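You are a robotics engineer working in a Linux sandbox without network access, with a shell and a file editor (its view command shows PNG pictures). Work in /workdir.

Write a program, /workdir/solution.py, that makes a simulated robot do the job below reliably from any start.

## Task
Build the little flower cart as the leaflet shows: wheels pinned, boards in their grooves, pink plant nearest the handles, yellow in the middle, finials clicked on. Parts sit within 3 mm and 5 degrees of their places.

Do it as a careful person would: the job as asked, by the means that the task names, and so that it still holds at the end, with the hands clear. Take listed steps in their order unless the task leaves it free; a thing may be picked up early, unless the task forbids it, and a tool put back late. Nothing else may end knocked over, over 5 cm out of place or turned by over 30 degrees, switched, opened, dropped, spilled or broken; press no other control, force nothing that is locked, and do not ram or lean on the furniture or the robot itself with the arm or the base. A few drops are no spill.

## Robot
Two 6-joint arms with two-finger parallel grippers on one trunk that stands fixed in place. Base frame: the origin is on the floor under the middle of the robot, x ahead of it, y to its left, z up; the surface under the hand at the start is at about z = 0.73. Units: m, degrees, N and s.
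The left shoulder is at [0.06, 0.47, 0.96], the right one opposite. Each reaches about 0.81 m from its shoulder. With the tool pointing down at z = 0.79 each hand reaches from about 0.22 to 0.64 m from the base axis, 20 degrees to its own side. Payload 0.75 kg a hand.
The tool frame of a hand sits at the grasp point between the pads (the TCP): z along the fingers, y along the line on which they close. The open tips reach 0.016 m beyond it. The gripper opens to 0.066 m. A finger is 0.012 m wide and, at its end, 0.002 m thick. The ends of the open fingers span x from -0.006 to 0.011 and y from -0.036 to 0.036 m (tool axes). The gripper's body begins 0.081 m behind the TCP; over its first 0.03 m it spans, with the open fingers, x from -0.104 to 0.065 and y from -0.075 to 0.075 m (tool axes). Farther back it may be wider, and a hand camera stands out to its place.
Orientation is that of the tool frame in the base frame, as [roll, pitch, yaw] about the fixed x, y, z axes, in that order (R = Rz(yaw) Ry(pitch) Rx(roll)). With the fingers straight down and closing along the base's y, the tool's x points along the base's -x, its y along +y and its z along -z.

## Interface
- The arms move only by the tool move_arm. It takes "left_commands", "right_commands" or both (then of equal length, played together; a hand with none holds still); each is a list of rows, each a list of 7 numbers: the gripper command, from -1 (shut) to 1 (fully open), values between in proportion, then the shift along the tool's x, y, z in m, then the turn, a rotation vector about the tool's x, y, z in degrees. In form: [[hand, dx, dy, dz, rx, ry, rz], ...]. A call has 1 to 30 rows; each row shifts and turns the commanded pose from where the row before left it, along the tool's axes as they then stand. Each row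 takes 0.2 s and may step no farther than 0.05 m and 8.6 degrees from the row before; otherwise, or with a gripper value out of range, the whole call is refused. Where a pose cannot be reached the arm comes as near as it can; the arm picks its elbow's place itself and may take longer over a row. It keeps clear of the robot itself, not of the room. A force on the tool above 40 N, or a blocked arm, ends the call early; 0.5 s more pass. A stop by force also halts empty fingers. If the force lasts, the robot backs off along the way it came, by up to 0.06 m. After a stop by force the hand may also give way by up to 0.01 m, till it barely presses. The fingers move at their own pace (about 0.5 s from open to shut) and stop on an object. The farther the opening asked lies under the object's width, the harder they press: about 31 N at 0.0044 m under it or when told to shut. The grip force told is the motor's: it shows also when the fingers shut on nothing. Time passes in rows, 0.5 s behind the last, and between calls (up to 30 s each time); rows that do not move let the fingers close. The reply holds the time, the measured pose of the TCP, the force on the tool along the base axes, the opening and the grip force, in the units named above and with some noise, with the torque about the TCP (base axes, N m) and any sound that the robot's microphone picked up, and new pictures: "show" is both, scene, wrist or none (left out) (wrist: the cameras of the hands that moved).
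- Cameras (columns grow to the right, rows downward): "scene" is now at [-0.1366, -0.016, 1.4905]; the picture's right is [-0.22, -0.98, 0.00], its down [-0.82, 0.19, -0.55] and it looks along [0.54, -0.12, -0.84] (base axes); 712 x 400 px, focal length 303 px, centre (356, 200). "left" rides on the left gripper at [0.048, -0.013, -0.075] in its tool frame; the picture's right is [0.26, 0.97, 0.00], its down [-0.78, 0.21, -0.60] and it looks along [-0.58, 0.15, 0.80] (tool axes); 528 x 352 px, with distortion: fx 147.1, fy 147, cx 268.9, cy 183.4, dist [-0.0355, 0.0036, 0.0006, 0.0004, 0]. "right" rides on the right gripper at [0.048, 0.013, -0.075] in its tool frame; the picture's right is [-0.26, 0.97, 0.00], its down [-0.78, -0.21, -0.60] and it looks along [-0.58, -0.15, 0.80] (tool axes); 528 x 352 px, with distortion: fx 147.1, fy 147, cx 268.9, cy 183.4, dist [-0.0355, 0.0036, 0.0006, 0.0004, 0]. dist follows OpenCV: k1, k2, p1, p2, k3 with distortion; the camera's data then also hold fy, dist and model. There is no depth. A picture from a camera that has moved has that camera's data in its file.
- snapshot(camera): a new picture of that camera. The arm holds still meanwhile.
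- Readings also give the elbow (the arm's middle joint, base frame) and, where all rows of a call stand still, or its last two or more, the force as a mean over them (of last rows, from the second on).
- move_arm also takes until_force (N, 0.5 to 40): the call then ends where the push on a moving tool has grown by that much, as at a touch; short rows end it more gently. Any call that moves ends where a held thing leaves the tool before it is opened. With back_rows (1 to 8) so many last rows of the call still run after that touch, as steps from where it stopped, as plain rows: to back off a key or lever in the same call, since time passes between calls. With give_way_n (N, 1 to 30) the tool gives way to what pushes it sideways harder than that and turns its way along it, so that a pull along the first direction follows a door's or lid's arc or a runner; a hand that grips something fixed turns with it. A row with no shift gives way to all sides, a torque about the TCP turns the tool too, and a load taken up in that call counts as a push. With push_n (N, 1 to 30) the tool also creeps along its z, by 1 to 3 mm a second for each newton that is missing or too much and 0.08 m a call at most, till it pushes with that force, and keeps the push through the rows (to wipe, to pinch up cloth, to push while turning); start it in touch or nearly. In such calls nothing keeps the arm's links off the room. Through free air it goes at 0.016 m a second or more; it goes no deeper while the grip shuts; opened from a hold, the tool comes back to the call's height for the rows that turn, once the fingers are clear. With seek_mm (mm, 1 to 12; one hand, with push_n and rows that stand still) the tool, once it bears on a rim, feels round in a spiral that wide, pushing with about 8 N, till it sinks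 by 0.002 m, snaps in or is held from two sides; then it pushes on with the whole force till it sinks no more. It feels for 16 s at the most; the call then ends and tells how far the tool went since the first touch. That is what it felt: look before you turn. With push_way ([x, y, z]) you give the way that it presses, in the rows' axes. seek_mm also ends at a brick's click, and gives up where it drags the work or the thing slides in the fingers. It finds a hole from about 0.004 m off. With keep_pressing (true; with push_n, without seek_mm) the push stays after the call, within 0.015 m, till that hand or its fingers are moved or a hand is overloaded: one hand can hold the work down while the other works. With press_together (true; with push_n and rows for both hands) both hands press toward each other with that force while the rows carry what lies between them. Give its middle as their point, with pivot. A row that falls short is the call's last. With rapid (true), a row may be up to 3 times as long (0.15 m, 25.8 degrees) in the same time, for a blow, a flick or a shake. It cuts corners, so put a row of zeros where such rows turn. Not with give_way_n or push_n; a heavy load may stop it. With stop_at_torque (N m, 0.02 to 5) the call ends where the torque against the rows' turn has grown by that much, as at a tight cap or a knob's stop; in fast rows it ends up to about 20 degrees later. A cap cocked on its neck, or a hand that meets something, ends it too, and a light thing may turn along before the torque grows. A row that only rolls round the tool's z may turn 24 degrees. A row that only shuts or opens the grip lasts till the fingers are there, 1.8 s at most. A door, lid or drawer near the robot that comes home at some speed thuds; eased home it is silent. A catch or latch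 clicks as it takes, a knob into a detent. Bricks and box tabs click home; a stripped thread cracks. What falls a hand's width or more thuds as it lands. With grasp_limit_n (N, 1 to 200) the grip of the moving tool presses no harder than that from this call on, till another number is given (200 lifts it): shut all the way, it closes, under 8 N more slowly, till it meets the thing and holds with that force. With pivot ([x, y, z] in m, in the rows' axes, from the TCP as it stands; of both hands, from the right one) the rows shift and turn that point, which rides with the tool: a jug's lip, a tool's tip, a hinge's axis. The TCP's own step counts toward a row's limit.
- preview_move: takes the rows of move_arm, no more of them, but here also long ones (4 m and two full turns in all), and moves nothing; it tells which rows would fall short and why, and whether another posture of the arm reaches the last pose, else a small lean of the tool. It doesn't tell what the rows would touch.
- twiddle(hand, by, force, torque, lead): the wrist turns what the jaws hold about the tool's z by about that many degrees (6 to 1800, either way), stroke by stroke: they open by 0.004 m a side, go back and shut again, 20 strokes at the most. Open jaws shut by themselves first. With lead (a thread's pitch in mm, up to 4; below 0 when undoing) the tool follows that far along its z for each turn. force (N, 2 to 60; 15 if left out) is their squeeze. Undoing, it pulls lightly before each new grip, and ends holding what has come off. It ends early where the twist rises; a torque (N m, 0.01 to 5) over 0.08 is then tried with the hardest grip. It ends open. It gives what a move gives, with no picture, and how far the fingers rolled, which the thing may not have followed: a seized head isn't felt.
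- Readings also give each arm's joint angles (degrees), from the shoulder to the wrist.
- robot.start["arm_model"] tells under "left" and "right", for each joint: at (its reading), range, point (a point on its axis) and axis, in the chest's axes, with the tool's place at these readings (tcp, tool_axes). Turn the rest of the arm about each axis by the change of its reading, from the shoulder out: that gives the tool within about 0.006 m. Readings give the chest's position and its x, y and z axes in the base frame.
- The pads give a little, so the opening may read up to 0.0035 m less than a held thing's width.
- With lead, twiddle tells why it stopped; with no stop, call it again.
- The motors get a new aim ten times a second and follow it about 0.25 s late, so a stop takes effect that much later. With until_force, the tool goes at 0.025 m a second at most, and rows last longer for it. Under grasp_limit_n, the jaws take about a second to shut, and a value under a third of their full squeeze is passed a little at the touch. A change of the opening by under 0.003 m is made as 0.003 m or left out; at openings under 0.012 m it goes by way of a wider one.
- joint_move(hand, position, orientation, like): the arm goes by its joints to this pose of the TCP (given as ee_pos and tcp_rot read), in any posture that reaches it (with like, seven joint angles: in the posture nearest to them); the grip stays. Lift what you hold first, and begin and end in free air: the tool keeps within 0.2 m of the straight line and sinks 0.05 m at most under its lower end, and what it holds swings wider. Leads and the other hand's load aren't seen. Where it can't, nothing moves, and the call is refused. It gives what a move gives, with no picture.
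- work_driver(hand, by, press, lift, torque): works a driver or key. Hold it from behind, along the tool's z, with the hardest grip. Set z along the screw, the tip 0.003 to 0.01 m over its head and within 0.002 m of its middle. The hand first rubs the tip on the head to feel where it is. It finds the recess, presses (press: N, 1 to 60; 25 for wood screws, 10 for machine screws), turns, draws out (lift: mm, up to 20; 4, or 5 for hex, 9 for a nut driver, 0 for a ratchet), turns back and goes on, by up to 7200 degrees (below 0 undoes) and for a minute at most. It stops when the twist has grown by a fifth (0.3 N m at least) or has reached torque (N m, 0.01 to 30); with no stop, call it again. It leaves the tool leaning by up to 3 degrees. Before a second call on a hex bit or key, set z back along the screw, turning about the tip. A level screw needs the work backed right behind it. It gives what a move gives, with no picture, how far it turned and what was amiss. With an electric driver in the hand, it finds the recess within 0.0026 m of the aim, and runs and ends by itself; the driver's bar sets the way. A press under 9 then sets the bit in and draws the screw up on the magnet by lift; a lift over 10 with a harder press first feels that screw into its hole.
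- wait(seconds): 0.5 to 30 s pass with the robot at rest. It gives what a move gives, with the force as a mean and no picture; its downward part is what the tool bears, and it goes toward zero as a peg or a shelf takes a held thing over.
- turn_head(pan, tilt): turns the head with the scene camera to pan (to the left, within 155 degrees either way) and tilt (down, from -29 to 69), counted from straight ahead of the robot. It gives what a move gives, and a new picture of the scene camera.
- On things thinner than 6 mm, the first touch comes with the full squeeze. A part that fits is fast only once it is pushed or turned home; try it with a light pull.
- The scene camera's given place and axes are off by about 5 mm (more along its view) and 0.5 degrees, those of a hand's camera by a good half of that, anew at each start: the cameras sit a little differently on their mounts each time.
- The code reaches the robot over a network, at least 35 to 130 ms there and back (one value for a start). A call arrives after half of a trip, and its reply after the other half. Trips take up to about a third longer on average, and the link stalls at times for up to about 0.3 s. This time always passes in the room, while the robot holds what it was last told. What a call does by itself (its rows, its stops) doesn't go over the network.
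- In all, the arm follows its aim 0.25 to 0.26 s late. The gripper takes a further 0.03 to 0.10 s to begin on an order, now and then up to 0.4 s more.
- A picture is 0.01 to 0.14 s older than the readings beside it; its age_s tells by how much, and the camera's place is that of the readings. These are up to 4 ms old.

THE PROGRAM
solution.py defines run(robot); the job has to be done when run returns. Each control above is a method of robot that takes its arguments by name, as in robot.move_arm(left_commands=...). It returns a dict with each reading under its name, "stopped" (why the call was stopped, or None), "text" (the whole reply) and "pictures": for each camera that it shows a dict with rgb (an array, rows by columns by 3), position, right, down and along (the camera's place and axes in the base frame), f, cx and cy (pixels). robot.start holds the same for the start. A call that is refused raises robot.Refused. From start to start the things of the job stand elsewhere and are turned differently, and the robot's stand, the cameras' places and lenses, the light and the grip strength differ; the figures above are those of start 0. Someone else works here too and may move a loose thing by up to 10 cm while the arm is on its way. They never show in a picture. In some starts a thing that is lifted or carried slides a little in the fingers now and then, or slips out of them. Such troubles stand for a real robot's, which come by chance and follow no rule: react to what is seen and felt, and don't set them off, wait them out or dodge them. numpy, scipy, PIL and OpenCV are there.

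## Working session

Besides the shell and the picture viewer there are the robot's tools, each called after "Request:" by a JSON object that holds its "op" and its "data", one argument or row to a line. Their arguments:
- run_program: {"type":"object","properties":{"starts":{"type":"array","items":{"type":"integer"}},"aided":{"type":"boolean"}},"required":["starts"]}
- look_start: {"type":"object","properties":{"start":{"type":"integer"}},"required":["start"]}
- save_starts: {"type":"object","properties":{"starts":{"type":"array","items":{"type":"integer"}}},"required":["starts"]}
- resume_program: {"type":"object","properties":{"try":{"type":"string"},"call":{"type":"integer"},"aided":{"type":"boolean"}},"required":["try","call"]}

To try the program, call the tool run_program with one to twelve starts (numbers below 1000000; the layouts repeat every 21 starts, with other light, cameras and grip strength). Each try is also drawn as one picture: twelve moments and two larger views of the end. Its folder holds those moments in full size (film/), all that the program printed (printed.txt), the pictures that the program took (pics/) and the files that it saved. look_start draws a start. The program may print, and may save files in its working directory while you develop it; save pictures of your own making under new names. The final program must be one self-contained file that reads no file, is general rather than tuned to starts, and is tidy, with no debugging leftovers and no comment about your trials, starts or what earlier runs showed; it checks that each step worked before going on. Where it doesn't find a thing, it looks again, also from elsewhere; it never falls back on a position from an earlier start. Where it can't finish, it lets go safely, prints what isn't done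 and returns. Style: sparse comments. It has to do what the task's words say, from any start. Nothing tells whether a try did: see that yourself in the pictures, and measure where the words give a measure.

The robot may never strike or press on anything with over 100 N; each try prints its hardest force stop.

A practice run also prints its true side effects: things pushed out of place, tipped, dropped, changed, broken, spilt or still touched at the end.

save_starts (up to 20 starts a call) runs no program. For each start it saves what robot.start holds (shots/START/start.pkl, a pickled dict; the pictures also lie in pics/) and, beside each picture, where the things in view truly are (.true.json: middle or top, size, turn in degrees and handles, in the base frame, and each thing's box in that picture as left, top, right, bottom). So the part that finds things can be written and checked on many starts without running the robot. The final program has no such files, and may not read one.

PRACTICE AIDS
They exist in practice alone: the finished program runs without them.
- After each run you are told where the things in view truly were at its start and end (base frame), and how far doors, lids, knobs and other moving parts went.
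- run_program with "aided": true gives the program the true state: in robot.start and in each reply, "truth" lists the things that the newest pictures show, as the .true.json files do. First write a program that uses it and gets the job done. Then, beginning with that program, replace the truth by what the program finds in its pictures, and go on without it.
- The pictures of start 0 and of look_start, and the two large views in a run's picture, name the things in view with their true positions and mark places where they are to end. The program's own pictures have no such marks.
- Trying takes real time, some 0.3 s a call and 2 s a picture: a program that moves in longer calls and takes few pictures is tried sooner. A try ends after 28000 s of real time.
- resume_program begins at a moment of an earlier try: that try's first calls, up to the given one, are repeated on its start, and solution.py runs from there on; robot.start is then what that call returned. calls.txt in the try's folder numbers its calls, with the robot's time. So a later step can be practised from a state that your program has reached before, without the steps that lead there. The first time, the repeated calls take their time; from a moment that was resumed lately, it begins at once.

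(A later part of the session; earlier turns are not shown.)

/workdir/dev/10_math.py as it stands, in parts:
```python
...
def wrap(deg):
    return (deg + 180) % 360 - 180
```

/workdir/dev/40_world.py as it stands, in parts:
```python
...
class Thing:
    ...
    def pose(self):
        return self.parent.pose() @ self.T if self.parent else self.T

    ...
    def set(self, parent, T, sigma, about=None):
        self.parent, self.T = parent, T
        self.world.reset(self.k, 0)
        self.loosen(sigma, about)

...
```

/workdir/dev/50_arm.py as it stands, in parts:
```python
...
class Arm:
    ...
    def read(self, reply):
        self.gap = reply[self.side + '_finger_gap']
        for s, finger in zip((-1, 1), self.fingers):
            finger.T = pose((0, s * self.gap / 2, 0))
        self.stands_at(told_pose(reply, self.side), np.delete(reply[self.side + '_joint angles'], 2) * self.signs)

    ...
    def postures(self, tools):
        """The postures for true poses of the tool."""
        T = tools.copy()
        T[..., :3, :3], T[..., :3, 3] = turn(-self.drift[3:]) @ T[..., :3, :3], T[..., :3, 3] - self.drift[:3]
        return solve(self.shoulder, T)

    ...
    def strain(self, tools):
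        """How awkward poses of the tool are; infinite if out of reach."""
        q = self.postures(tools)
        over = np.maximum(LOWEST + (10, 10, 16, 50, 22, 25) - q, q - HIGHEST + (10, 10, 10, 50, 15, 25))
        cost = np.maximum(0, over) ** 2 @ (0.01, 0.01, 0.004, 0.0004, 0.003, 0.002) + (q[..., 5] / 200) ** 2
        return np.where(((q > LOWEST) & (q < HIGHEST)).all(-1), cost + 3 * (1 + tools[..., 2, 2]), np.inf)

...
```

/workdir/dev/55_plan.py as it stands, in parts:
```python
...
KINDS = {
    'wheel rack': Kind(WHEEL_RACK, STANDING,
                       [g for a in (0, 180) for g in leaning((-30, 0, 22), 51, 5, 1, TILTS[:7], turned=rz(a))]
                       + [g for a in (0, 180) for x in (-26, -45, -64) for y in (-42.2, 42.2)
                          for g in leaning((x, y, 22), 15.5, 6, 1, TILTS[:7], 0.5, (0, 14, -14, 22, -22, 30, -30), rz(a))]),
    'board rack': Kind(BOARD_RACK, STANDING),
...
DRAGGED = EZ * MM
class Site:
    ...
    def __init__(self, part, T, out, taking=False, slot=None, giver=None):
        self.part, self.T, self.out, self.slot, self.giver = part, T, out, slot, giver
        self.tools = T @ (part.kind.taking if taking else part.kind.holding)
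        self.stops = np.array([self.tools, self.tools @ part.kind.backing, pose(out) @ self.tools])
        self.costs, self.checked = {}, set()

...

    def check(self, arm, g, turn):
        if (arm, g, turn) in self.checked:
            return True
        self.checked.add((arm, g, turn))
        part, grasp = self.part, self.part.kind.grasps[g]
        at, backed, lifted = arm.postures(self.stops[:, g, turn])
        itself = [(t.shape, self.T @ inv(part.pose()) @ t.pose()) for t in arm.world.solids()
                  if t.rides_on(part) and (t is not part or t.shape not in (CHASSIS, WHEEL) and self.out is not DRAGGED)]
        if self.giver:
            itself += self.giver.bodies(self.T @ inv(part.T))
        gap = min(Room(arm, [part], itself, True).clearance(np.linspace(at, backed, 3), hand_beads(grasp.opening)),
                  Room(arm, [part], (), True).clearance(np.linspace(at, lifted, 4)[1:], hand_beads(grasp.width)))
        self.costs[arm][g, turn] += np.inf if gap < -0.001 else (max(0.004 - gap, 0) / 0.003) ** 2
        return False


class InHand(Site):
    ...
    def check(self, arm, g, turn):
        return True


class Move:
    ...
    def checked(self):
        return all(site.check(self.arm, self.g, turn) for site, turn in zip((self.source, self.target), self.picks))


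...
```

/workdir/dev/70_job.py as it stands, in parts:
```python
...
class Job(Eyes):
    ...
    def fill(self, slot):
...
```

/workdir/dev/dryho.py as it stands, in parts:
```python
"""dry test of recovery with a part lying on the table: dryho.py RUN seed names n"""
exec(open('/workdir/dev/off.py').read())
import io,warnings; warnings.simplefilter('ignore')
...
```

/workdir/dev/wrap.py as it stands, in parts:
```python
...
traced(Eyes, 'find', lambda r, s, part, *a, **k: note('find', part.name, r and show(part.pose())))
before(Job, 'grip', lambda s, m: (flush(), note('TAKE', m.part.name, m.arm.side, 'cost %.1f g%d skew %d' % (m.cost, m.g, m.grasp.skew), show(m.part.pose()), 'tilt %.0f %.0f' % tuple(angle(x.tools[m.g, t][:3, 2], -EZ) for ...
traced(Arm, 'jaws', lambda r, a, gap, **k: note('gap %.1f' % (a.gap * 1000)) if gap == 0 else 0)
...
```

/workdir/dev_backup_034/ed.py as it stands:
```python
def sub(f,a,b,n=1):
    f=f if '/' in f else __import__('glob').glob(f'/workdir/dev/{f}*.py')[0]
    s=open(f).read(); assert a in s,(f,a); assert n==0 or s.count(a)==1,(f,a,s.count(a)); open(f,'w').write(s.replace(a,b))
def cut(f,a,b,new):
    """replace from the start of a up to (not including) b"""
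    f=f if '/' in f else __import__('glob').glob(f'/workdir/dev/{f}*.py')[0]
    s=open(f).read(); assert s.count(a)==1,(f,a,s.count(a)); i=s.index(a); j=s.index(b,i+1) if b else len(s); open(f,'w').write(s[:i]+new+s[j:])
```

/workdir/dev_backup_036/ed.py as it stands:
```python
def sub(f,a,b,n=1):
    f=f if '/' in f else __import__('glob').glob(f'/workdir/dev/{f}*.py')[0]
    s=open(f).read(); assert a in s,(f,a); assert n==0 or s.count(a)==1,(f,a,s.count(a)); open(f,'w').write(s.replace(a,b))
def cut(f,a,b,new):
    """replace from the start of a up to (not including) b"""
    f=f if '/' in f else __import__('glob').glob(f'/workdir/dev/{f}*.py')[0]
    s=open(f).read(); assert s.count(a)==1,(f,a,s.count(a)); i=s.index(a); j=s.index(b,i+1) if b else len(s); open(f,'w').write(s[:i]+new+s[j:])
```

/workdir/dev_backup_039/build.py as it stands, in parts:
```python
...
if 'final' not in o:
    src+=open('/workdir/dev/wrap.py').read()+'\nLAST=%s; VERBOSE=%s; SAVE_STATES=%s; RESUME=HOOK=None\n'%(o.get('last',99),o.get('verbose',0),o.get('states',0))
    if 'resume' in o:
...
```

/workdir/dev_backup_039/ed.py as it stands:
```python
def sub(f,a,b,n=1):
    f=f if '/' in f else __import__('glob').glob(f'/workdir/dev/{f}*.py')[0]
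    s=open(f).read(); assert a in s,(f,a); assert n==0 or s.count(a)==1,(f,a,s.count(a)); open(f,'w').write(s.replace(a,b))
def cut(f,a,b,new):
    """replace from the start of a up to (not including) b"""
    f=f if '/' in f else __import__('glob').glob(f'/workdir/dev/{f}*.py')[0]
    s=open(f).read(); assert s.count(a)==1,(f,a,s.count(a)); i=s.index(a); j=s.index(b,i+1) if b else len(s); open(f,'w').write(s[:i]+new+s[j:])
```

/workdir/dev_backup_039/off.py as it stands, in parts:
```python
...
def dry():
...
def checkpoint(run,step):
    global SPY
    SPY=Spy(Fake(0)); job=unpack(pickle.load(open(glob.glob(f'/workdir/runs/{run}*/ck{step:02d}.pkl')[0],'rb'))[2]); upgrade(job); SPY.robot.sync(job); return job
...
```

Request:
{"op": "run_program", "data": {
  "starts": [52,66,47,71,53,54,55,56,64,49,59,61],
  "aided": true
}}

```text
start 52: the program ran to its end; ended at 2328 s after 1516 calls; force stops 0; side effects: none; picture: runs/039_start52/film.png
truly, at the start (base frame, m): cart chassis middle [0.554, 0.035, 0.777], turned -92.0 degrees; side board middle [0.493, 0.298, 0.755], turned -87.0 degrees; side board middle [0.543, 0.301, 0.755], turned -87.0 degrees; tail board middle [0.593, 0.304, 0.755], turned -87.0 degrees; cart wheel middle [0.593, -0.225, 0.782], turned -103.0 degrees; canopy pole middle [0.569, -0.332, 0.813], turned -103.0 degrees; cart wheel middle [0.652, -0.238, 0.782], turned -103.0 degrees; canopy pole middle [0.628, -0.345, 0.813], turned -103.0 degrees; striped canopy middle [0.72, 0.185, 0.754], turned -90.0 degrees; pink potted plant middle [0.371, -0.079, 0.766], turned 89.0 degrees; yellow potted plant middle [0.353, -0.187, 0.766], turned 82.0 degrees; purple potted plant middle [0.493, -0.296, 0.766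], turned 130.0 degrees; ball finial middle [0.493, 0.481, 0.739], turned 101.0 degrees; ball finial middle [0.313, 0.11, 0.739], turned -128.0 degrees
truly, at the end (base frame, m): cart chassis middle [0.345, 0.021, 0.777], turned -90.0 degrees; side board middle [0.303, 0.001, 0.805], turned -90.0 degrees; side board middle [0.387, 0.0, 0.805], turned -90.0 degrees; cart wheel middle [0.406, -0.04, 0.768], turned -90.0 degrees; linch pin middle [0.265, -0.04, 0.774], turned -60.0 degrees; canopy pole middle [0.344, -0.109, 0.863], turned -70.0 degrees; cart wheel middle [0.283, -0.039, 0.769], turned 90.0 degrees; linch pin middle [0.425, -0.041, 0.774], turned 79.0 degrees; striped canopy middle [0.345, 0.0, 0.907], turned -90.0 degrees; pink potted plant middle [0.346, 0.053, 0.822], turned 100.0 degrees; yellow potted plant middle [0.346, 0.0, 0.822], turned 128.0 degrees; purple potted plant middle [0.345, -0.052, 0.822], turned 175.0 degrees; ball finial middle [0.346, 0.108, 0.944], turned 88.0 degrees; ball finial middle [0.344, -0.109, 0.944], turned 137.0 degrees; flower dish middle [0.525, -0.55, 0.738], turned -90.0 degrees; leaflet middle [0.473, 0.791, 0.863], turned 180.0 degrees
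The flower cart is built.

start 66: the program did not end by itself; ended at 599 s after 451 calls; force stops 0; side effects: none; picture: runs/039_start66/film.png
truly, at the start (base frame, m): cart chassis middle [0.363, 0.062, 0.777], turned 80.0 degrees; side board middle [0.346, 0.33, 0.755], turned -82.0 degrees; side board middle [0.395, 0.337, 0.755], turned -82.0 degrees; tail board middle [0.445, 0.344, 0.755], turned -82.0 degrees; cart wheel middle [0.621, -0.067, 0.782], turned -91.0 degrees; canopy pole middle [0.618, -0.177, 0.813], turned -91.0 degrees; cart wheel middle [0.681, -0.068, 0.782], turned -91.0 degrees; linch pin middle [0.515, -0.28, 0.736], turned -179.0 degrees; canopy pole middle [0.678, -0.178, 0.813], turned -91.0 degrees; striped canopy middle [0.591, 0.26, 0.754], turned -104.0 degrees; pink potted plant middle [0.474, -0.136, 0.766], turned 13.0 degrees; yellow potted plant middle [0.386, -0.362, 0.766], turned -170.0 degrees; purple potted plant middle [0.443, -0.217, 0.766], turned -78.0 degrees; ball finial middle [0.506, 0.491, 0.739], turned 143.0 degrees; ball finial middle [0.523, -0.013, 0.739], turned 106.0 degrees; board rack middle [0.395, 0.337, 0.739], turned -82.0 degrees
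truly, at the end (base frame, m): cart chassis middle [0.356, 0.02, 0.777], turned -91.0 degrees; side board middle [0.346, 0.33, 0.755], turned -82.0 degrees; side board middle [0.395, 0.337, 0.755], turned -82.0 degrees; tail board middle [0.445, 0.344, 0.755], turned -82.0 degrees; cart wheel middle [0.417, -0.042, 0.768], turned 89.0 degrees; linch pin middle [0.362, -0.202, 0.736], turned 90.0 degrees; canopy pole middle [0.573, -0.265, 0.813], turned -97.0 degrees; cart wheel middle [0.294, -0.04, 0.769], turned -91.0 degrees; linch pin middle [0.515, -0.28, 0.736], turned -179.0 degrees; striped canopy middle [0.591, 0.26, 0.754], turned -104.0 degrees; pink potted plant middle [0.321, -0.264, 0.766], turned 73.0 degrees; yellow potted plant middle [0.386, -0.362, 0.766], turned -170.0 degrees; purple potted plant middle [0.443, -0.217, 0.766], turned -78.0 degrees; ball finial middle [0.506, 0.491, 0.739], turned 143.0 degrees; ball finial middle [0.523, -0.013, 0.739], turned 106.0 degrees; wheel rack middle [0.611, -0.205, 0.743], turned -97.0 degrees
Trouble with fitting a wheel: right arm: stopped (right hand): the held thing left the tool; the commanded pose is now the measured one

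start 47: the program ran to its end; ended at 2506 s after 1693 calls; force stops 0; side effects: none; picture: runs/039_start47/film.png
truly, at the start (base frame, m): cart chassis middle [0.515, 0.126, 0.777], turned -90.0 degrees; side board middle [0.357, 0.44, 0.755], turned -118.0 degrees; side board middle [0.401, 0.416, 0.755], turned -118.0 degrees; tail board middle [0.445, 0.393, 0.755], turned -118.0 degrees; cart wheel middle [0.6, -0.107, 0.782], turned -98.0 degrees; linch pin middle [0.422, -0.125, 0.736], turned -10.0 degrees; canopy pole middle [0.584, -0.216, 0.813], turned -98.0 degrees; cart wheel middle [0.659, -0.115, 0.782], turned -98.0 degrees; canopy pole middle [0.644, -0.224, 0.813], turned -98.0 degrees; striped canopy middle [0.67, 0.285, 0.754], turned -90.0 degrees; pink potted plant middle [0.317, 0.018, 0.766], turned -172.0 degrees; yellow potted plant middle [0.342, -0.186, 0.766], turned 174.0 degrees; purple potted plant middle [0.339, 0.132, 0.766], turned 156.0 degrees; ball finial middle [0.544, 0.399, 0.739], turned -176.0 degrees; column sleeve middle [0.545, -0.335, 0.757], turned -90.0 degrees; wheel rack middle [0.623, -0.155, 0.743], turned -98.0 degrees
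truly, at the end (base frame, m): cart chassis middle [0.348, 0.021, 0.777], turned -90.0 degrees; side board middle [0.306, 0.0, 0.805], turned 90.0 degrees; side board middle [0.39, 0.001, 0.805], turned 90.0 degrees; tail board middle [0.348, 0.09, 0.805], turned -180.0 degrees; cart wheel middle [0.41, -0.039, 0.768], turned -90.0 degrees; linch pin middle [0.429, -0.039, 0.774], turned -144.0 degrees; canopy pole middle [0.349, -0.109, 0.863], turned -82.0 degrees; cart wheel middle [0.286, -0.04, 0.768], turned -90.0 degrees; linch pin middle [0.268, -0.04, 0.774], turned -89.0 degrees; striped canopy middle [0.349, 0.0, 0.907], turned -90.0 degrees; pink potted plant middle [0.348, 0.053, 0.822], turned -158.0 degrees; yellow potted plant middle [0.349, 0.0, 0.822], turned -136.0 degrees; purple potted plant middle [0.348, -0.052, 0.822], turned 18.0 degrees; ball finial middle [0.348, 0.11, 0.944], turned -143.0 degrees; ball finial middle [0.349, -0.109, 0.944], turned 134.0 degrees; board rack middle [0.401, 0.416, 0.739], turned -118.0 degrees
The flower cart is built.

start 71: the program ran to its end; ended at 2307 s after 1561 calls; force stops 0; side effects: none; picture: runs/039_start71/film.png
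truly, at the start (base frame, m): cart chassis middle [0.453, 0.061, 0.777], turned 34.0 degrees; side board middle [0.51, 0.381, 0.755], turned -94.0 degrees; side board middle [0.56, 0.378, 0.755], turned -94.0 degrees; tail board middle [0.61, 0.375, 0.755], turned -94.0 degrees; cart wheel middle [0.585, -0.164, 0.782], turned -85.0 degrees; canopy pole middle [0.595, -0.273, 0.813], turned -85.0 degrees; cart wheel middle [0.645, -0.158, 0.782], turned -85.0 degrees; canopy pole middle [0.655, -0.268, 0.813], turned -85.0 degrees; striped canopy middle [0.712, 0.172, 0.754], turned -90.0 degrees; pink potted plant middle [0.51, -0.242, 0.766], turned 177.0 degrees; yellow potted plant middle [0.516, -0.36, 0.766], turned -127.0 degrees; purple potted plant middle [0.404, -0.315, 0.766], turned -61.0 degrees; ball finial middle [0.367, 0.395, 0.739], turned 101.0 degrees; ball finial middle [0.403, 0.351, 0.739], turned 92.0 degrees; board rack middle [0.56, 0.378, 0.739], turned -94.0 degrees; wheel rack middle [0.619, -0.206, 0.743], turned -85.0 degrees
truly, at the end (base frame, m): cart chassis middle [0.351, 0.021, 0.777], turned -89.0 degrees; side board middle [0.309, 0.0, 0.805], turned -89.0 degrees; side board middle [0.393, 0.001, 0.805], turned -89.0 degrees; tail board middle [0.349, 0.09, 0.805], turned 1.0 degrees; cart wheel middle [0.414, -0.039, 0.768], turned -89.0 degrees; canopy pole middle [0.353, -0.109, 0.863], turned -56.0 degrees; cart wheel middle [0.29, -0.041, 0.768], turned -89.0 degrees; linch pin middle [0.432, -0.039, 0.774], turned 81.0 degrees; canopy pole middle [0.349, 0.109, 0.863], turned -41.0 degrees; striped canopy middle [0.351, 0.0, 0.907], turned -89.0 degrees; pink potted plant middle [0.35, 0.053, 0.822], turned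 -156.0 degrees; yellow potted plant middle [0.351, 0.0, 0.822], turned -105.0 degrees; purple potted plant middle [0.353, -0.052, 0.822], turned 20.0 degrees; ball finial middle [0.349, 0.11, 0.944], turned 146.0 degrees; ball finial middle [0.353, -0.109, 0.944], turned 117.0 degrees; flower dish middle [0.525, -0.5, 0.738], turned -90.0 degrees
The flower cart is built.

start 53: the program ran to its end; ended at 2597 s after 1675 calls; force stops 0; side effects: none; picture: runs/039_start53/film.png
truly, at the start (base frame, m): cart chassis middle [0.509, 0.03, 0.777], turned -89.0 degrees; side board middle [0.471, 0.286, 0.755], turned -82.0 degrees; side board middle [0.52, 0.293, 0.755], turned -82.0 degrees; tail board middle [0.57, 0.3, 0.755], turned -82.0 degrees; cart wheel middle [0.558, -0.206, 0.782], turned -87.0 degrees; linch pin middle [0.478, -0.161, 0.736], turned -179.0 degrees; canopy pole middle [0.565, -0.315, 0.813], turned -87.0 degrees; cart wheel middle [0.618, -0.202, 0.782], turned -87.0 degrees; linch pin middle [0.622, -0.262, 0.756], turned -87.0 degrees; canopy pole middle [0.625, -0.312, 0.813], turned -87.0 degrees; striped canopy middle [0.67, 0.185, 0.754], turned -90.0 degrees; pink potted plant middle [0.361, 0.029, 0.766], turned -98.0 degrees; yellow potted plant middle [0.381, -0.165, 0.766], turned 118.0 degrees; purple potted plant middle [0.421, -0.374, 0.766], turned -39.0 degrees; ball finial middle [0.343, 0.25, 0.739], turned -165.0 degrees; ball finial middle [0.563, 0.486, 0.739], turned 113.0 degrees
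truly, at the end (base frame, m): cart chassis middle [0.358, 0.025, 0.777], turned -89.0 degrees; side board middle [0.316, 0.003, 0.805], turned -89.0 degrees; side board middle [0.4, 0.005, 0.805], turned -89.0 degrees; tail board middle [0.357, 0.094, 0.805], turned 1.0 degrees; cart wheel middle [0.421, -0.035, 0.768], turned -89.0 degrees; linch pin middle [0.44, -0.034, 0.774], turned -139.0 degrees; canopy pole middle [0.36, -0.105, 0.863], turned -50.0 degrees; cart wheel middle [0.296, -0.037, 0.768], turned -89.0 degrees; linch pin middle [0.279, -0.037, 0.774], turned -42.0 degrees; canopy pole middle [0.357, 0.114, 0.863], turned -42.0 degrees; striped canopy middle [0.358, 0.005, 0.907], turned -89.0 degrees; pink potted plant middle [0.357, 0.058, 0.822], turned -106.0 degrees; yellow potted plant middle [0.358, 0.004, 0.822], turned 160.0 degrees; purple potted plant middle [0.359, -0.048, 0.822], turned -57.0 degrees; ball finial middle [0.357, 0.114, 0.944], turned 102.0 degrees; ball finial middle [0.36, -0.105, 0.944], turned 130.0 degrees
The flower cart is built.

start 54: the program ran to its end; ended at 2329 s after 1547 calls; force stops 0; side effects: none; picture: runs/039_start54/film.png
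truly, at the start (base frame, m): cart chassis middle [0.523, 0.073, 0.777], turned 10.0 degrees; side board middle [0.439, 0.323, 0.755], turned -79.0 degrees; side board middle [0.488, 0.333, 0.755], turned -79.0 degrees; tail board middle [0.538, 0.342, 0.755], turned -79.0 degrees; cart wheel middle [0.568, -0.127, 0.782], turned -123.0 degrees; canopy pole middle [0.509, -0.22, 0.813], turned -123.0 degrees; cart wheel middle [0.618, -0.159, 0.782], turned -123.0 degrees; canopy pole middle [0.559, -0.252, 0.813], turned -123.0 degrees; striped canopy middle [0.732, 0.336, 0.754], turned 17.0 degrees; pink potted plant middle [0.495, -0.329, 0.766], turned 5.0 degrees; yellow potted plant middle [0.387, -0.268, 0.766], turned 22.0 degrees; purple potted plant middle [0.427, -0.171, 0.766], turned 59.0 degrees; ball finial middle [0.299, 0.383, 0.739], turned -133.0 degrees; wheel rack middle [0.569, -0.181, 0.743], turned -123.0 degrees; board rack middle [0.488, 0.333, 0.739], turned -79.0 degrees; column sleeve middle [0.545, -0.385, 0.757], turned -90.0 degrees
truly, at the end (base frame, m): cart chassis middle [0.349, 0.022, 0.777], turned -90.0 degrees; side board middle [0.307, 0.002, 0.805], turned -90.0 degrees; side board middle [0.391, 0.002, 0.805], turned -90.0 degrees; cart wheel middle [0.411, -0.038, 0.768], turned -90.0 degrees; linch pin middle [0.268, -0.039, 0.774], turned -60.0 degrees; canopy pole middle [0.349, -0.107, 0.863], turned -100.0 degrees; cart wheel middle [0.287, -0.039, 0.768], turned -90.0 degrees; linch pin middle [0.429, -0.039, 0.774], turned 58.0 degrees; striped canopy middle [0.349, 0.002, 0.907], turned -90.0 degrees; pink potted plant middle [0.349, 0.055, 0.822], turned 17.0 degrees; yellow potted plant middle [0.348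, 0.001, 0.822], turned 87.0 degrees; purple potted plant middle [0.348, -0.052, 0.822], turned 80.0 degrees; ball finial middle [0.349, 0.111, 0.944], turned 152.0 degrees; ball finial middle [0.349, -0.108, 0.944], turned 151.0 degrees; flower dish middle [0.475, -0.5, 0.738], turned -90.0 degrees; candelabra foot middle [0.505, -0.665, 0.789], turned -90.0 degrees
The flower cart is built.

start 55: the simulator could not run this start; take another

start 56: the simulator could not run this start; take another

start 64: the program ran to its end; ended at 2233 s after 1497 calls; force stops 0; side effects: none; picture: runs/039_start64/film.png
truly, at the start (base frame, m): cart chassis middle [0.512, 0.028, 0.777], turned -90.0 degrees; side board middle [0.473, 0.294, 0.755], turned -88.0 degrees; side board middle [0.523, 0.296, 0.755], turned -88.0 degrees; tail board middle [0.573, 0.298, 0.755], turned -88.0 degrees; cart wheel middle [0.606, -0.206, 0.782], turned -112.0 degrees; canopy pole middle [0.565, -0.308, 0.813], turned -112.0 degrees; cart wheel middle [0.662, -0.228, 0.782], turned -112.0 degrees; canopy pole middle [0.621, -0.33, 0.813], turned -112.0 degrees; striped canopy middle [0.67, 0.185, 0.754], turned -90.0 degrees; pink potted plant middle [0.362, -0.104, 0.766], turned 44.0 degrees; yellow potted plant middle [0.32, -0.336, 0.766], turned 90.0 degrees; purple potted plant middle [0.324, -0.193, 0.766], turned -1.0 degrees; ball finial middle [0.388, 0.384, 0.739], turned 123.0 degrees; drip pan middle [0.45, -0.845, 0.736], turned -90.0 degrees; candelabra foot middle [0.505, -0.715, 0.789], turned -90.0 degrees; drip pan middle [0.45, -0.927, 0.736], turned -90.0 degrees
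truly, at the end (base frame, m): cart chassis middle [0.346, 0.021, 0.777], turned -89.0 degrees; side board middle [0.305, -0.001, 0.805], turned -89.0 degrees; side board middle [0.389, 0.001, 0.805], turned -89.0 degrees; cart wheel middle [0.41, -0.039, 0.768], turned -89.0 degrees; linch pin middle [0.267, -0.042, 0.774], turned -49.0 degrees; canopy pole middle [0.349, -0.109, 0.863], turned -80.0 degrees; cart wheel middle [0.286, -0.042, 0.768], turned -89.0 degrees; linch pin middle [0.429, -0.038, 0.774], turned 79.0 degrees; striped canopy middle [0.347, 0.0, 0.907], turned -89.0 degrees; pink potted plant middle [0.345, 0.052, 0.822], turned 54.0 degrees; yellow potted plant middle [0.347, 0.0, 0.822], turned 42.0 degrees; purple potted plant middle [0.348, -0.053, 0.822], turned -51.0 degrees; ball finial middle [0.344, 0.109, 0.944], turned 154.0 degrees; ball finial middle [0.35, -0.109, 0.944], turned 125.0 degrees; flower dish middle [0.475, -0.55, 0.738], turned -90.0 degrees; leaflet middle [0.422, 0.791, 0.863], turned -180.0 degrees
The flower cart is built.

start 49: the program ran to its end; ended at 2415 s after 1569 calls; force stops 0; side effects: none; picture: runs/039_start49/film.png
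truly, at the start (base frame, m): cart chassis middle [0.503, 0.069, 0.777], turned -91.0 degrees; side board middle [0.336, 0.399, 0.755], turned -102.0 degrees; side board middle [0.385, 0.389, 0.755], turned -102.0 degrees; tail board middle [0.434, 0.378, 0.755], turned -102.0 degrees; cart wheel middle [0.528, -0.179, 0.782], turned -57.0 degrees; canopy pole middle [0.587, -0.271, 0.813], turned -57.0 degrees; cart wheel middle [0.578, -0.146, 0.782], turned -57.0 degrees; canopy pole middle [0.638, -0.238, 0.813], turned -57.0 degrees; striped canopy middle [0.67, 0.235, 0.754], turned -90.0 degrees; pink potted plant middle [0.336, 0.016, 0.766], turned -122.0 degrees; yellow potted plant middle [0.321, -0.238, 0.766], turned -143.0 degrees; purple potted plant middle [0.326, -0.137, 0.766], turned -34.0 degrees; ball finial middle [0.439, 0.532, 0.739], turned -175.0 degrees; drip pan middle [0.45, -0.795, 0.736], turned -90.0 degrees; candelabra foot middle [0.505, -0.665, 0.789], turned -90.0 degrees; drip pan middle [0.45, -0.877, 0.736], turned -90.0 degrees
truly, at the end (base frame, m): cart chassis middle [0.349, 0.021, 0.777], turned -89.0 degrees; side board middle [0.391, 0.002, 0.805], turned -89.0 degrees; side board middle [0.307, -0.001, 0.805], turned -89.0 degrees; cart wheel middle [0.412, -0.038, 0.769], turned 91.0 degrees; canopy pole middle [0.352, -0.109, 0.863], turned -26.0 degrees; cart wheel middle [0.287, -0.041, 0.768], turned 91.0 degrees; linch pin middle [0.43, -0.038, 0.774], turned 92.0 degrees; striped canopy middle [0.349, 0.001, 0.907], turned -89.0 degrees; pink potted plant middle [0.348, 0.054, 0.822], turned -112.0 degrees; yellow potted plant middle [0.349, 0.0, 0.822], turned 169.0 degrees; purple potted plant middle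 [0.35, -0.052, 0.822], turned 8.0 degrees; ball finial middle [0.347, 0.11, 0.944], turned 109.0 degrees; ball finial middle [0.352, -0.109, 0.944], turned 103.0 degrees; board rack middle [0.385, 0.389, 0.739], turned -102.0 degrees; flower dish middle [0.475, -0.5, 0.738], turned -90.0 degrees; candelabra foot middle [0.505, -0.665, 0.789], turned -90.0 degrees
The flower cart is built.

start 59: the program ran to its end; ended at 2301 s after 1518 calls; force stops 0; side effects: none; picture: runs/039_start59/film.png
truly, at the start (base frame, m): cart chassis middle [0.515, 0.026, 0.777], turned -90.0 degrees; side board middle [0.354, 0.279, 0.755], turned -75.0 degrees; side board middle [0.402, 0.292, 0.755], turned -75.0 degrees; tail board middle [0.451, 0.305, 0.755], turned -75.0 degrees; cart wheel middle [0.561, -0.249, 0.782], turned -88.0 degrees; linch pin middle [0.563, -0.309, 0.756], turned -88.0 degrees; canopy pole middle [0.565, -0.359, 0.813], turned -88.0 degrees; cart wheel middle [0.621, -0.247, 0.782], turned -88.0 degrees; linch pin middle [0.623, -0.307, 0.756], turned -88.0 degrees; canopy pole middle [0.625, -0.357, 0.813], turned -88.0 degrees; striped canopy middle [0.67, 0.185, 0.754], turned -90.0 degrees; pink potted plant middle [0.277, -0.147, 0.766], turned 115.0 degrees; yellow potted plant middle [0.467, -0.411, 0.766], turned 118.0 degrees; purple potted plant middle [0.472, -0.17, 0.766], turned 88.0 degrees; ball finial middle [0.539, 0.283, 0.739], turned -127.0 degrees; wheel rack middle [0.592, -0.293, 0.743], turned -88.0 degrees
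truly, at the end (base frame, m): cart chassis middle [0.347, 0.024, 0.777], turned -90.0 degrees; side board middle [0.305, 0.004, 0.805], turned -90.0 degrees; side board middle [0.389, 0.003, 0.805], turned -90.0 degrees; tail board middle [0.348, 0.094, 0.805], turned 0.0 degrees; cart wheel middle [0.409, -0.037, 0.768], turned -90.0 degrees; linch pin middle [0.266, -0.036, 0.774], turned -60.0 degrees; canopy pole middle [0.346, -0.106, 0.863], turned -52.0 degrees; cart wheel middle [0.285, -0.036, 0.768], turned -90.0 degrees; linch pin middle [0.427, -0.037, 0.774], turned 68.0 degrees; striped canopy middle [0.347, 0.003, 0.907], turned -90.0 degrees; pink potted plant middle [0.348, 0.057, 0.822], turned 155.0 degrees; yellow potted plant middle [0.346, 0.003, 0.822], turned 117.0 degrees; purple potted plant middle [0.346, -0.049, 0.822], turned 96.0 degrees; ball finial middle [0.348, 0.113, 0.944], turned 164.0 degrees; ball finial middle [0.346, -0.106, 0.944], turned 102.0 degrees; flower dish middle [0.475, -0.55, 0.738], turned -90.0 degrees
The flower cart is built.

start 61: the program ran to its end; ended at 2892 s after 1887 calls; force stops 0; side effects: none; picture: runs/039_start61/film.png
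truly, at the start (base frame, m): cart chassis middle [0.411, 0.082, 0.777], turned 33.0 degrees; side board middle [0.423, 0.367, 0.755], turned -99.0 degrees; side board middle [0.473, 0.359, 0.755], turned -99.0 degrees; tail board middle [0.522, 0.351, 0.755], turned -99.0 degrees; cart wheel middle [0.548, -0.211, 0.782], turned -93.0 degrees; canopy pole middle [0.541, -0.32, 0.813], turned -93.0 degrees; cart wheel middle [0.608, -0.214, 0.782], turned -93.0 degrees; canopy pole middle [0.601, -0.324, 0.813], turned -93.0 degrees; striped canopy middle [0.67, 0.185, 0.754], turned -90.0 degrees; pink potted plant middle [0.341, -0.248, 0.766], turned -172.0 degrees; yellow potted plant middle [0.345, -0.313, 0.766], turned 88.0 degrees; purple potted plant middle [0.378, -0.156, 0.766], turned 85.0 degrees; ball finial middle [0.701, 0.426, 0.739], turned -39.0 degrees; ball finial middle [0.722, 0.381, 0.739], turned 152.0 degrees; board rack middle [0.473, 0.359, 0.739], turned -99.0 degrees; wheel rack middle [0.575, -0.257, 0.743], turned -93.0 degrees
truly, at the end (base frame, m): cart chassis middle [0.338, 0.022, 0.777], turned -87.0 degrees; side board middle [0.297, -0.001, 0.805], turned -87.0 degrees; side board middle [0.381, 0.004, 0.805], turned -87.0 degrees; cart wheel middle [0.402, -0.036, 0.768], turned -87.0 degrees; linch pin middle [0.26, -0.043, 0.774], turned 18.0 degrees; canopy pole middle [0.344, -0.108, 0.863], turned -55.0 degrees; cart wheel middle [0.279, -0.042, 0.769], turned -87.0 degrees; linch pin middle [0.421, -0.035, 0.774], turned -138.0 degrees; striped canopy middle [0.34, 0.001, 0.907], turned -87.0 degrees; pink potted plant middle [0.335, 0.053, 0.822], turned 153.0 degrees; yellow potted plant middle [0.34, 0.002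, 0.822], turned 48.0 degrees; purple potted plant middle [0.341, -0.051, 0.822], turned 121.0 degrees; ball finial middle [0.334, 0.111, 0.944], turned -123.0 degrees; ball finial middle [0.345, -0.108, 0.944], turned 92.0 degrees; flower dish middle [0.475, -0.55, 0.738], turned -90.0 degrees; leaflet middle [0.423, 0.791, 0.863], turned 180.0 degrees
Trouble with fitting a linch pin: the cart is not where it was
The flower cart is built.
```

```bash
cd /workdir; ls runs | grep 039; tail -8 runs/039_start66/log.txt | cut -c1-250; cat runs/039_start66/printed.txt; tail -3 runs/039_start66/calls.txt; ls -la runs/039_start66 | grep -v " o0" ; ls -la --time-style=full-iso runs/039_start66/o0*.jpg | tail -2; ls runs/039_start55 runs/039_start56 2>&1 | head; free -m; df -h /workdir /tmp; du -sh runs
```

```text
039_start47
039_start49
039_start52
039_start53
039_start54
039_start55
039_start56
039_start59
039_start61
039_start64
039_start66
039_start71
#431 579s touch [[0.4,23.5,0.5],[0.6,23.5,0.5]] 
  @437 right: chassi 0.75/444~0.3 wheel 0.84/68~0.2 ; {no 0.38>0.39} !wheel 0.38/62~0.1 ;
#437 584s touch [[0.2,41.7,0.6],[0.3,41.7,0.6]] 
  @445 right: f0.85 !wheelR 0.01/34~0.6 boardR 0.93/55~1.2 chassi 0.86/460~0.6 wheel 0.80/73~0.5 wheel 0.74/54~0.5 side 0.81/37~1.2 side 0.79/26~1.2 tail 0.65/10~1.3 ; (wheel 0.28)
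#445 590s RELEASED wheel [[0.2,0.9,0.6],[0.3,0.9,0.6]] [40.1 -61.2 39.0 | -180.0 -89.6 -90.3]
#445 590s STEP 4 cpu 49
  @446 scene: (wheel 0.00) (board 0.65) (canopy 0.75) (chassi 0.24) (pink 0.57) (yellow 0.53) (purple 0.42) (finial 0.38) (finial 0.00) (linch 0.23) (linch 0.00)
#451 599s find linch pin [509.7 -276.1 735.7 | 179.4 90.0 -88.1]
Trouble with fitting a wheel: right arm: stopped (right hand): the held thing left the tool; the commanded pose is now the measured one
449 598.2 s move_arm
450 599.3 s wait
451 599.4 s snapshot
total 9836
drwxr-xr-x   4 agent agent    4096 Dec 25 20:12 .
drwxr-xr-x 128 agent agent    4096 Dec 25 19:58 ..
-rw-r--r--   1 agent agent    9641 Jan  1  1970 calls.txt
-rw-r--r--   1 agent agent  478374 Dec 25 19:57 ck00.pkl
-rw-r--r--   1 agent agent  481384 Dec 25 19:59 ck01.pkl
-rw-r--r--   1 agent agent  481258 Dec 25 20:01 ck02.pkl
-rw-r--r--   1 agent agent  481641 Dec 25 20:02 ck03.pkl
-rw-r--r--   1 agent agent  481760 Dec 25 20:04 ck04.pkl
drwxr-xr-x   2 agent agent    4096 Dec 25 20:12 film
-rw-r--r--   1 agent agent 1310855 Jan  1  1970 film.png
-rw-r--r--   1 agent agent   13402 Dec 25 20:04 log.txt
drwxr-xr-x   2 agent agent    4096 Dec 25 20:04 pics
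-rw-r--r--   1 agent agent     136 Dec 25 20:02 printed.txt
-rw-r--r--   1 agent agent  141528 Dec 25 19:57 solution.py
-rw-r--r-- 1 agent agent  92992 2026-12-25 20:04:09.123765759 +0000 runs/039_start66/o0445.jpg
-rw-r--r-- 1 agent agent 170414 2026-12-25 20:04:13.903765961 +0000 runs/039_start66/o0446.jpg
runs/039_start55:
ck00.pkl
ck01.pkl
ck02.pkl
ck03.pkl
ck04.pkl
ck05.pkl
log.txt
o0010.jpg
o0015.jpg
               total        used        free      shared  buff/cache   available
Mem:            3984         428        3104          13         726        3555
Swap:              0           0           0
Filesystem      Size  Used Avail Use% Mounted on
/dev/vda        252G   11G   71G  14% /
/dev/vda        252G   11G   71G  14% /
9.2G	runs
```

```bash
cd /workdir && for s in 55 56; do echo == $s; ls -la --time-style=full-iso runs/039_start$s | grep -v " o[0-9]"; ls -la --time-style=full-iso runs/039_start$s/o*.jpg | tail -1; tail -5 runs/039_start$s/log.txt | cut -c1-250; done; dmesg 2>/dev/null | tail -20; cat /sys/fs/cgroup/memory.events 2>/dev/null; for s in 47 49 52 53 54 59 61 64 71; do echo $s $(ls -la --time-style=full-iso runs/039_start$s/ck00.pkl runs/039_start$s/log.txt | awk '{print $7}' | cut -c1-8); done
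```

```text
== 55
total 9392
drwxr-xr-x   4 agent agent   4096 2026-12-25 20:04:21.623766286 +0000 .
drwxr-xr-x 128 agent agent   4096 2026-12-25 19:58:23.647751188 +0000 ..
drwxr-xr-x   2 agent agent  20480 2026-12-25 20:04:22.271766314 +0000 .link
-rw-r--r--   1 agent agent 478374 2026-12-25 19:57:51.512576920 +0000 ck00.pkl
-rw-r--r--   1 agent agent 481291 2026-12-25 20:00:01.700021947 +0000 ck01.pkl
-rw-r--r--   1 agent agent 481225 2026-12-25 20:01:24.555590030 +0000 ck02.pkl
-rw-r--r--   1 agent agent 481287 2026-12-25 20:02:26.879030997 +0000 ck03.pkl
-rw-r--r--   1 agent agent 481353 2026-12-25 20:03:23.858907243 +0000 ck04.pkl
-rw-r--r--   1 agent agent 481423 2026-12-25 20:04:21.625148590 +0000 ck05.pkl
-rw-r--r--   1 agent agent  13080 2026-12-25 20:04:21.619766286 +0000 log.txt
drwxr-xr-x   2 agent agent   4096 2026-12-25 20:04:22.264629238 +0000 pics
-rw-r--r--   1 agent agent      0 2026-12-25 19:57:49.113494854 +0000 printed.txt
-rw-r--r--   1 agent agent 141528 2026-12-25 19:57:48.727180578 +0000 solution.py
-rw-r--r-- 1 agent agent  90766 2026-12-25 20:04:21.602057844 +0000 runs/039_start55/o0425.jpg
#415 564s touch [[1.,-0.1,-19.3]] 
  @423 right: f0.87 boardR 0.92/26~0.8 chassi 0.83/175~0.4 pink 0.84/46~0.2 yellow 0.79/20~0.2 purple 0.96/22~0.1 wheel 0.79/21~0.5 wheel 0.62/120~0.5 side 0.98/20~0.7 ; {no 0.47>0.82} linch 0.47/21~0.4 ; (linch 0.72)
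  @425 left: f0.95 wheelR 0.78/25~0.7 canopy 0.99/8~0.2 chassi 0.82/511~0.1 pink 0.85/25~0.3 yellow 0.82/8~0.4 pole 0.51/17~0.8 wheel 0.48/56~0.1 pole 0.95/16~0.8 ; linch 0.80/19~0.1 ; (linch 0.64)
#428 585s RELEASED linch pin [[1.,-0.1,-0.3]] [40.0 -80.6 45.1 | 0.1 0.3 100.0]
#428 585s STEP 5 cpu 46
== 56
total 7704
drwxr-xr-x   4 agent agent   4096 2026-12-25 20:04:17.579766116 +0000 .
drwxr-xr-x 128 agent agent   4096 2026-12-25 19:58:23.647751188 +0000 ..
drwxr-xr-x   2 agent agent  20480 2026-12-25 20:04:17.552801447 +0000 .link
-rw-r--r--   1 agent agent 478374 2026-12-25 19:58:32.149357366 +0000 ck00.pkl
-rw-r--r--   1 agent agent 481453 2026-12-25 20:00:38.751324619 +0000 ck01.pkl
-rw-r--r--   1 agent agent 481389 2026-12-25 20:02:14.613147074 +0000 ck02.pkl
-rw-r--r--   1 agent agent 481449 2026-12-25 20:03:15.073413969 +0000 ck03.pkl
-rw-r--r--   1 agent agent 481515 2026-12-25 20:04:12.876887573 +0000 ck04.pkl
-rw-r--r--   1 agent agent  12501 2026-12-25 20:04:20.287766230 +0000 log.txt
drwxr-xr-x   2 agent agent   4096 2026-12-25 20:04:17.552467417 +0000 pics
-rw-r--r--   1 agent agent      0 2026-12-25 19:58:24.119751208 +0000 printed.txt
-rw-r--r--   1 agent agent 141528 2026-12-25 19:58:23.666309468 +0000 solution.py
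-rw-r--r-- 1 agent agent 126019 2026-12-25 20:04:17.591766116 +0000 runs/039_start56/o0388.jpg
  @383 left: f0.93 wheelR 0.89/20~0.8 boardR 0.96/87~1.8 canopy 0.98/78~1.8 chassi 0.84/249~0.4 pink 0.95/19~0.6 yellow 0.88/12~1.2 purple 0.97/10~0.6 wheel 0.93/14~0.4 wheel 0.49/70~0.3 side 0.93/89~1.7 side 0.95/45~1.6 tail 0.65/19~1.8 ; (wheel 0.4
#387 501s RELEASED wheel [[-0.4,0.,0.1],[-0.3,0.,0.1]] [40.1 -62.2 38.9 | 179.8 -89.8 -90.0]
#387 501s STEP 4 cpu 42
  @388 scene: (wheel 0.00) (board 0.66) (canopy 0.64) (chassi 0.40) (pink 0.62) (yellow 0.52) (purple 0.49) (finial 0.41) (finial 0.27) (linch 0.23) (linch 0.00)
#393 511s find linch pin [672.9 -156.9 735.7 | -0.5 90.0 79.6]
47 19:58:30 20:36:24
49 19:57:51 20:34:36
52 19:58:09 20:33:11
53 19:58:09 20:36:38
54 19:57:51 20:34:11
59 19:58:06 20:33:34
61 19:58:27 20:41:37
64 19:58:08 20:32:19
71 19:58:28 20:33:58
```

```bash
cd /workdir && cat > /tmp/mem.py <<'E'
import resource
exec(open('/workdir/dev/off.py').read())
import io,warnings; warnings.simplefilter('ignore')
rss=lambda: resource.getrusage(resource.RUSAGE_SELF).ru_maxrss/1024
print('loaded',rss()); dry()
for run,step in (('039_start66',4),('039_start56',4),('039_start55',5)):
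    job=checkpoint(run,step); LOGF=io.StringIO()
    for q in job.parts+job.racks: q.inspected=True
    t=time.time()
    try: job.fill(job.slots[step-2])
    except Trouble as e: print(e)
    print(run,'peak MB',rss(),'cpu',time.time()-t,[l[l.index('TAKE'):][:40] for l in LOGF.getvalue().split('\n') if 'TAKE' in l],flush=True)
print({k:(len(v.grasps),len(v.turns)) for k,v in KINDS.items()})
E
OMP_NUM_THREADS=1 python /tmp/mem.py
```

```text
loaded 88.44140625
039_start66 peak MB 654.3359375 cpu 101.18626809120178 ['TAKE linch pin right cost 6.0 g1 skew 0 ']
039_start56 peak MB 668.5859375 cpu 100.84090614318848 ['TAKE linch pin right cost 0.6 g22 skew 0', 'TAKE linch pin right cost 4.7 g1 skew 0 ']
039_start55 peak MB 668.5859375 cpu 46.76743173599243 ['TAKE linch pin right cost 1.4 g22 skew 0', 'TAKE linch pin right cost 4.6 g1 skew 0 ']
{'wheel rack': (602, 1), 'board rack': (0, 1), 'chassis': (28, 1), 'wheel': (12, 72), 'linch pin': (50, 36), 'side board': (51, 4), 'tail board': (51, 4), 'pole': (60, 36), 'canopy': (325, 2), 'finial': (34, 36), 'pink plant': (15, 36), 'yellow plant': (15, 36), 'purple plant': (15, 36)}
```

```bash
cd /workdir && python - <<'E'
exec(open('/workdir/dev/ed.py').read())
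cut('55',"        self.tools = T @ (part.kind.taking","    def check(self, arm, g, turn):\n        if (arm",'''        self.grips, self.costs, self.checked = part.kind.taking if taking else part.kind.holding, {}, set()

    def stops(self, g, turn):
        """The tool's poses at the part, backed off from it, and with the part taken clear."""
        tools = self.T @ self.grips[g, turn]
        return np.array([tools, tools @ self.part.kind.backing[g, 0], pose(self.out) @ tools])

    def cost(self, arm):
        """For each grasp and turn; what the hand would hit counts only once it is checked."""
        if arm not in self.costs:
            self.costs[arm] = np.full(self.grips.shape[:2], np.inf)
            kind, free = self.part.kind, arm is not self.giver and arm.load in (None, self.part)
            apt = kind.fine if self.slot else kind.balanced | (self.out is DRAGGED)
            down = np.nonzero((self.grips[..., :3, 2] @ self.T[2, :3] < -0.35) & apt[:, None] & free)
            self.costs[arm][down] = arm.strain(self.stops(*down)).mean(0)
        return self.costs[arm]

''')
sub('55',"arm.postures(self.stops[:, g, turn])","arm.postures(self.stops(g, turn))")
sub('/workdir/dev/wrap.py',"x.tools[m.g, t][:3, 2]","x.stops(m.g, t)[0][:3, 2]")
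E
grep -n "\.tools" dev/[0-9]*.py dev/wrap.py; sed -i 's/^    try: job.fill(job.slots\[step-2\])/    try: pr.runcall(job.fill,job.slots[step-2])/; s/^import resource/import resource,cProfile,pstats; pr=cProfile.Profile()/' /tmp/mem.py; echo "pstats.Stats(pr).sort_stats('cumtime').print_stats(22)" >> /tmp/mem.py; OMP_NUM_THREADS=1 python /tmp/mem.py | cut -c1-170
```

```text
loaded 89.01171875
039_start66 peak MB 139.6953125 cpu 115.09320712089539 ['TAKE linch pin right cost 6.0 g1 skew 0 ']
039_start56 peak MB 144.65625 cpu 116.04193663597107 ['TAKE linch pin right cost 0.6 g22 skew 0', 'TAKE linch pin right cost 4.7 g1 skew 0 ']
039_start55 peak MB 146.6640625 cpu 55.00335693359375 ['TAKE linch pin right cost 1.4 g22 skew 0', 'TAKE linch pin right cost 4.6 g1 skew 0 ']
{'wheel rack': (602, 1), 'board rack': (0, 1), 'chassis': (28, 1), 'wheel': (12, 72), 'linch pin': (50, 36), 'side board': (51, 4), 'tail board': (51, 4), 'pole': (60, 36
         161044744 function calls (156092373 primitive calls) in 286.134 seconds

   Ordered by: cumulative time
   List reduced from 500 to 22 due to restriction <22>

   ncalls  tottime  percall  cumtime  percall filename:lineno(function)
        3    0.000    0.000  286.138   95.379 <string>:165(g)
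    445/3    0.001    0.000  286.138   95.379 <string>:43(g)
        3    0.013    0.004  286.137   95.379 /workdir/dev/70_job.py:296(fill)
       18    0.705    0.039  276.200   15.344 /workdir/dev/55_plan.py:320(cheapest)
138246/58681    0.128    0.000  262.850    0.004 {built-in method builtins.all}
   127947    0.090    0.000  258.802    0.002 /workdir/dev/55_plan.py:327(<genexpr>)
    79565    0.233    0.000  258.712    0.003 /workdir/dev/55_plan.py:316(checked)
   206509    0.190    0.000  258.414    0.001 /workdir/dev/55_plan.py:317(<genexpr>)
   126944    1.769    0.000  258.223    0.002 /workdir/dev/55_plan.py:278(check)
    99730    2.593    0.000  232.333    0.002 /workdir/dev/55_plan.py:64(clearance)
   199475   24.902    0.000  208.786    0.001 /workdir/dev/55_plan.py:41(gaps)
  8247911  113.144    0.000  113.144    0.000 {method 'reduce' of 'numpy.ufunc' objects}
   857873    2.083    0.000   95.430    0.000 /workdir/dev/20_solid.py:207(distance)
  2218168    0.946    0.000   78.133    0.000 {method 'max' of 'numpy.ndarray' objects}
   379127    9.754    0.000   54.635    0.000 /workdir/dev/20_solid.py:41(distance)
   555066   18.652    0.000   25.687    0.000 /workdir/dev/20_solid.py:95(distance)
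  2300894    0.969    0.000   23.460    0.000 {method 'min' of 'numpy.ndarray' objects}
364936/363355    0.443    0.000   18.014    0.000 {built-in method builtins.min}
  3408485   16.578    0.000   17.000    0.000 /workdir/dev/10_math.py:74(put)
   641745    0.422    0.000   15.660    0.000 /workdir/dev/55_plan.py:325(<genexpr>)
```

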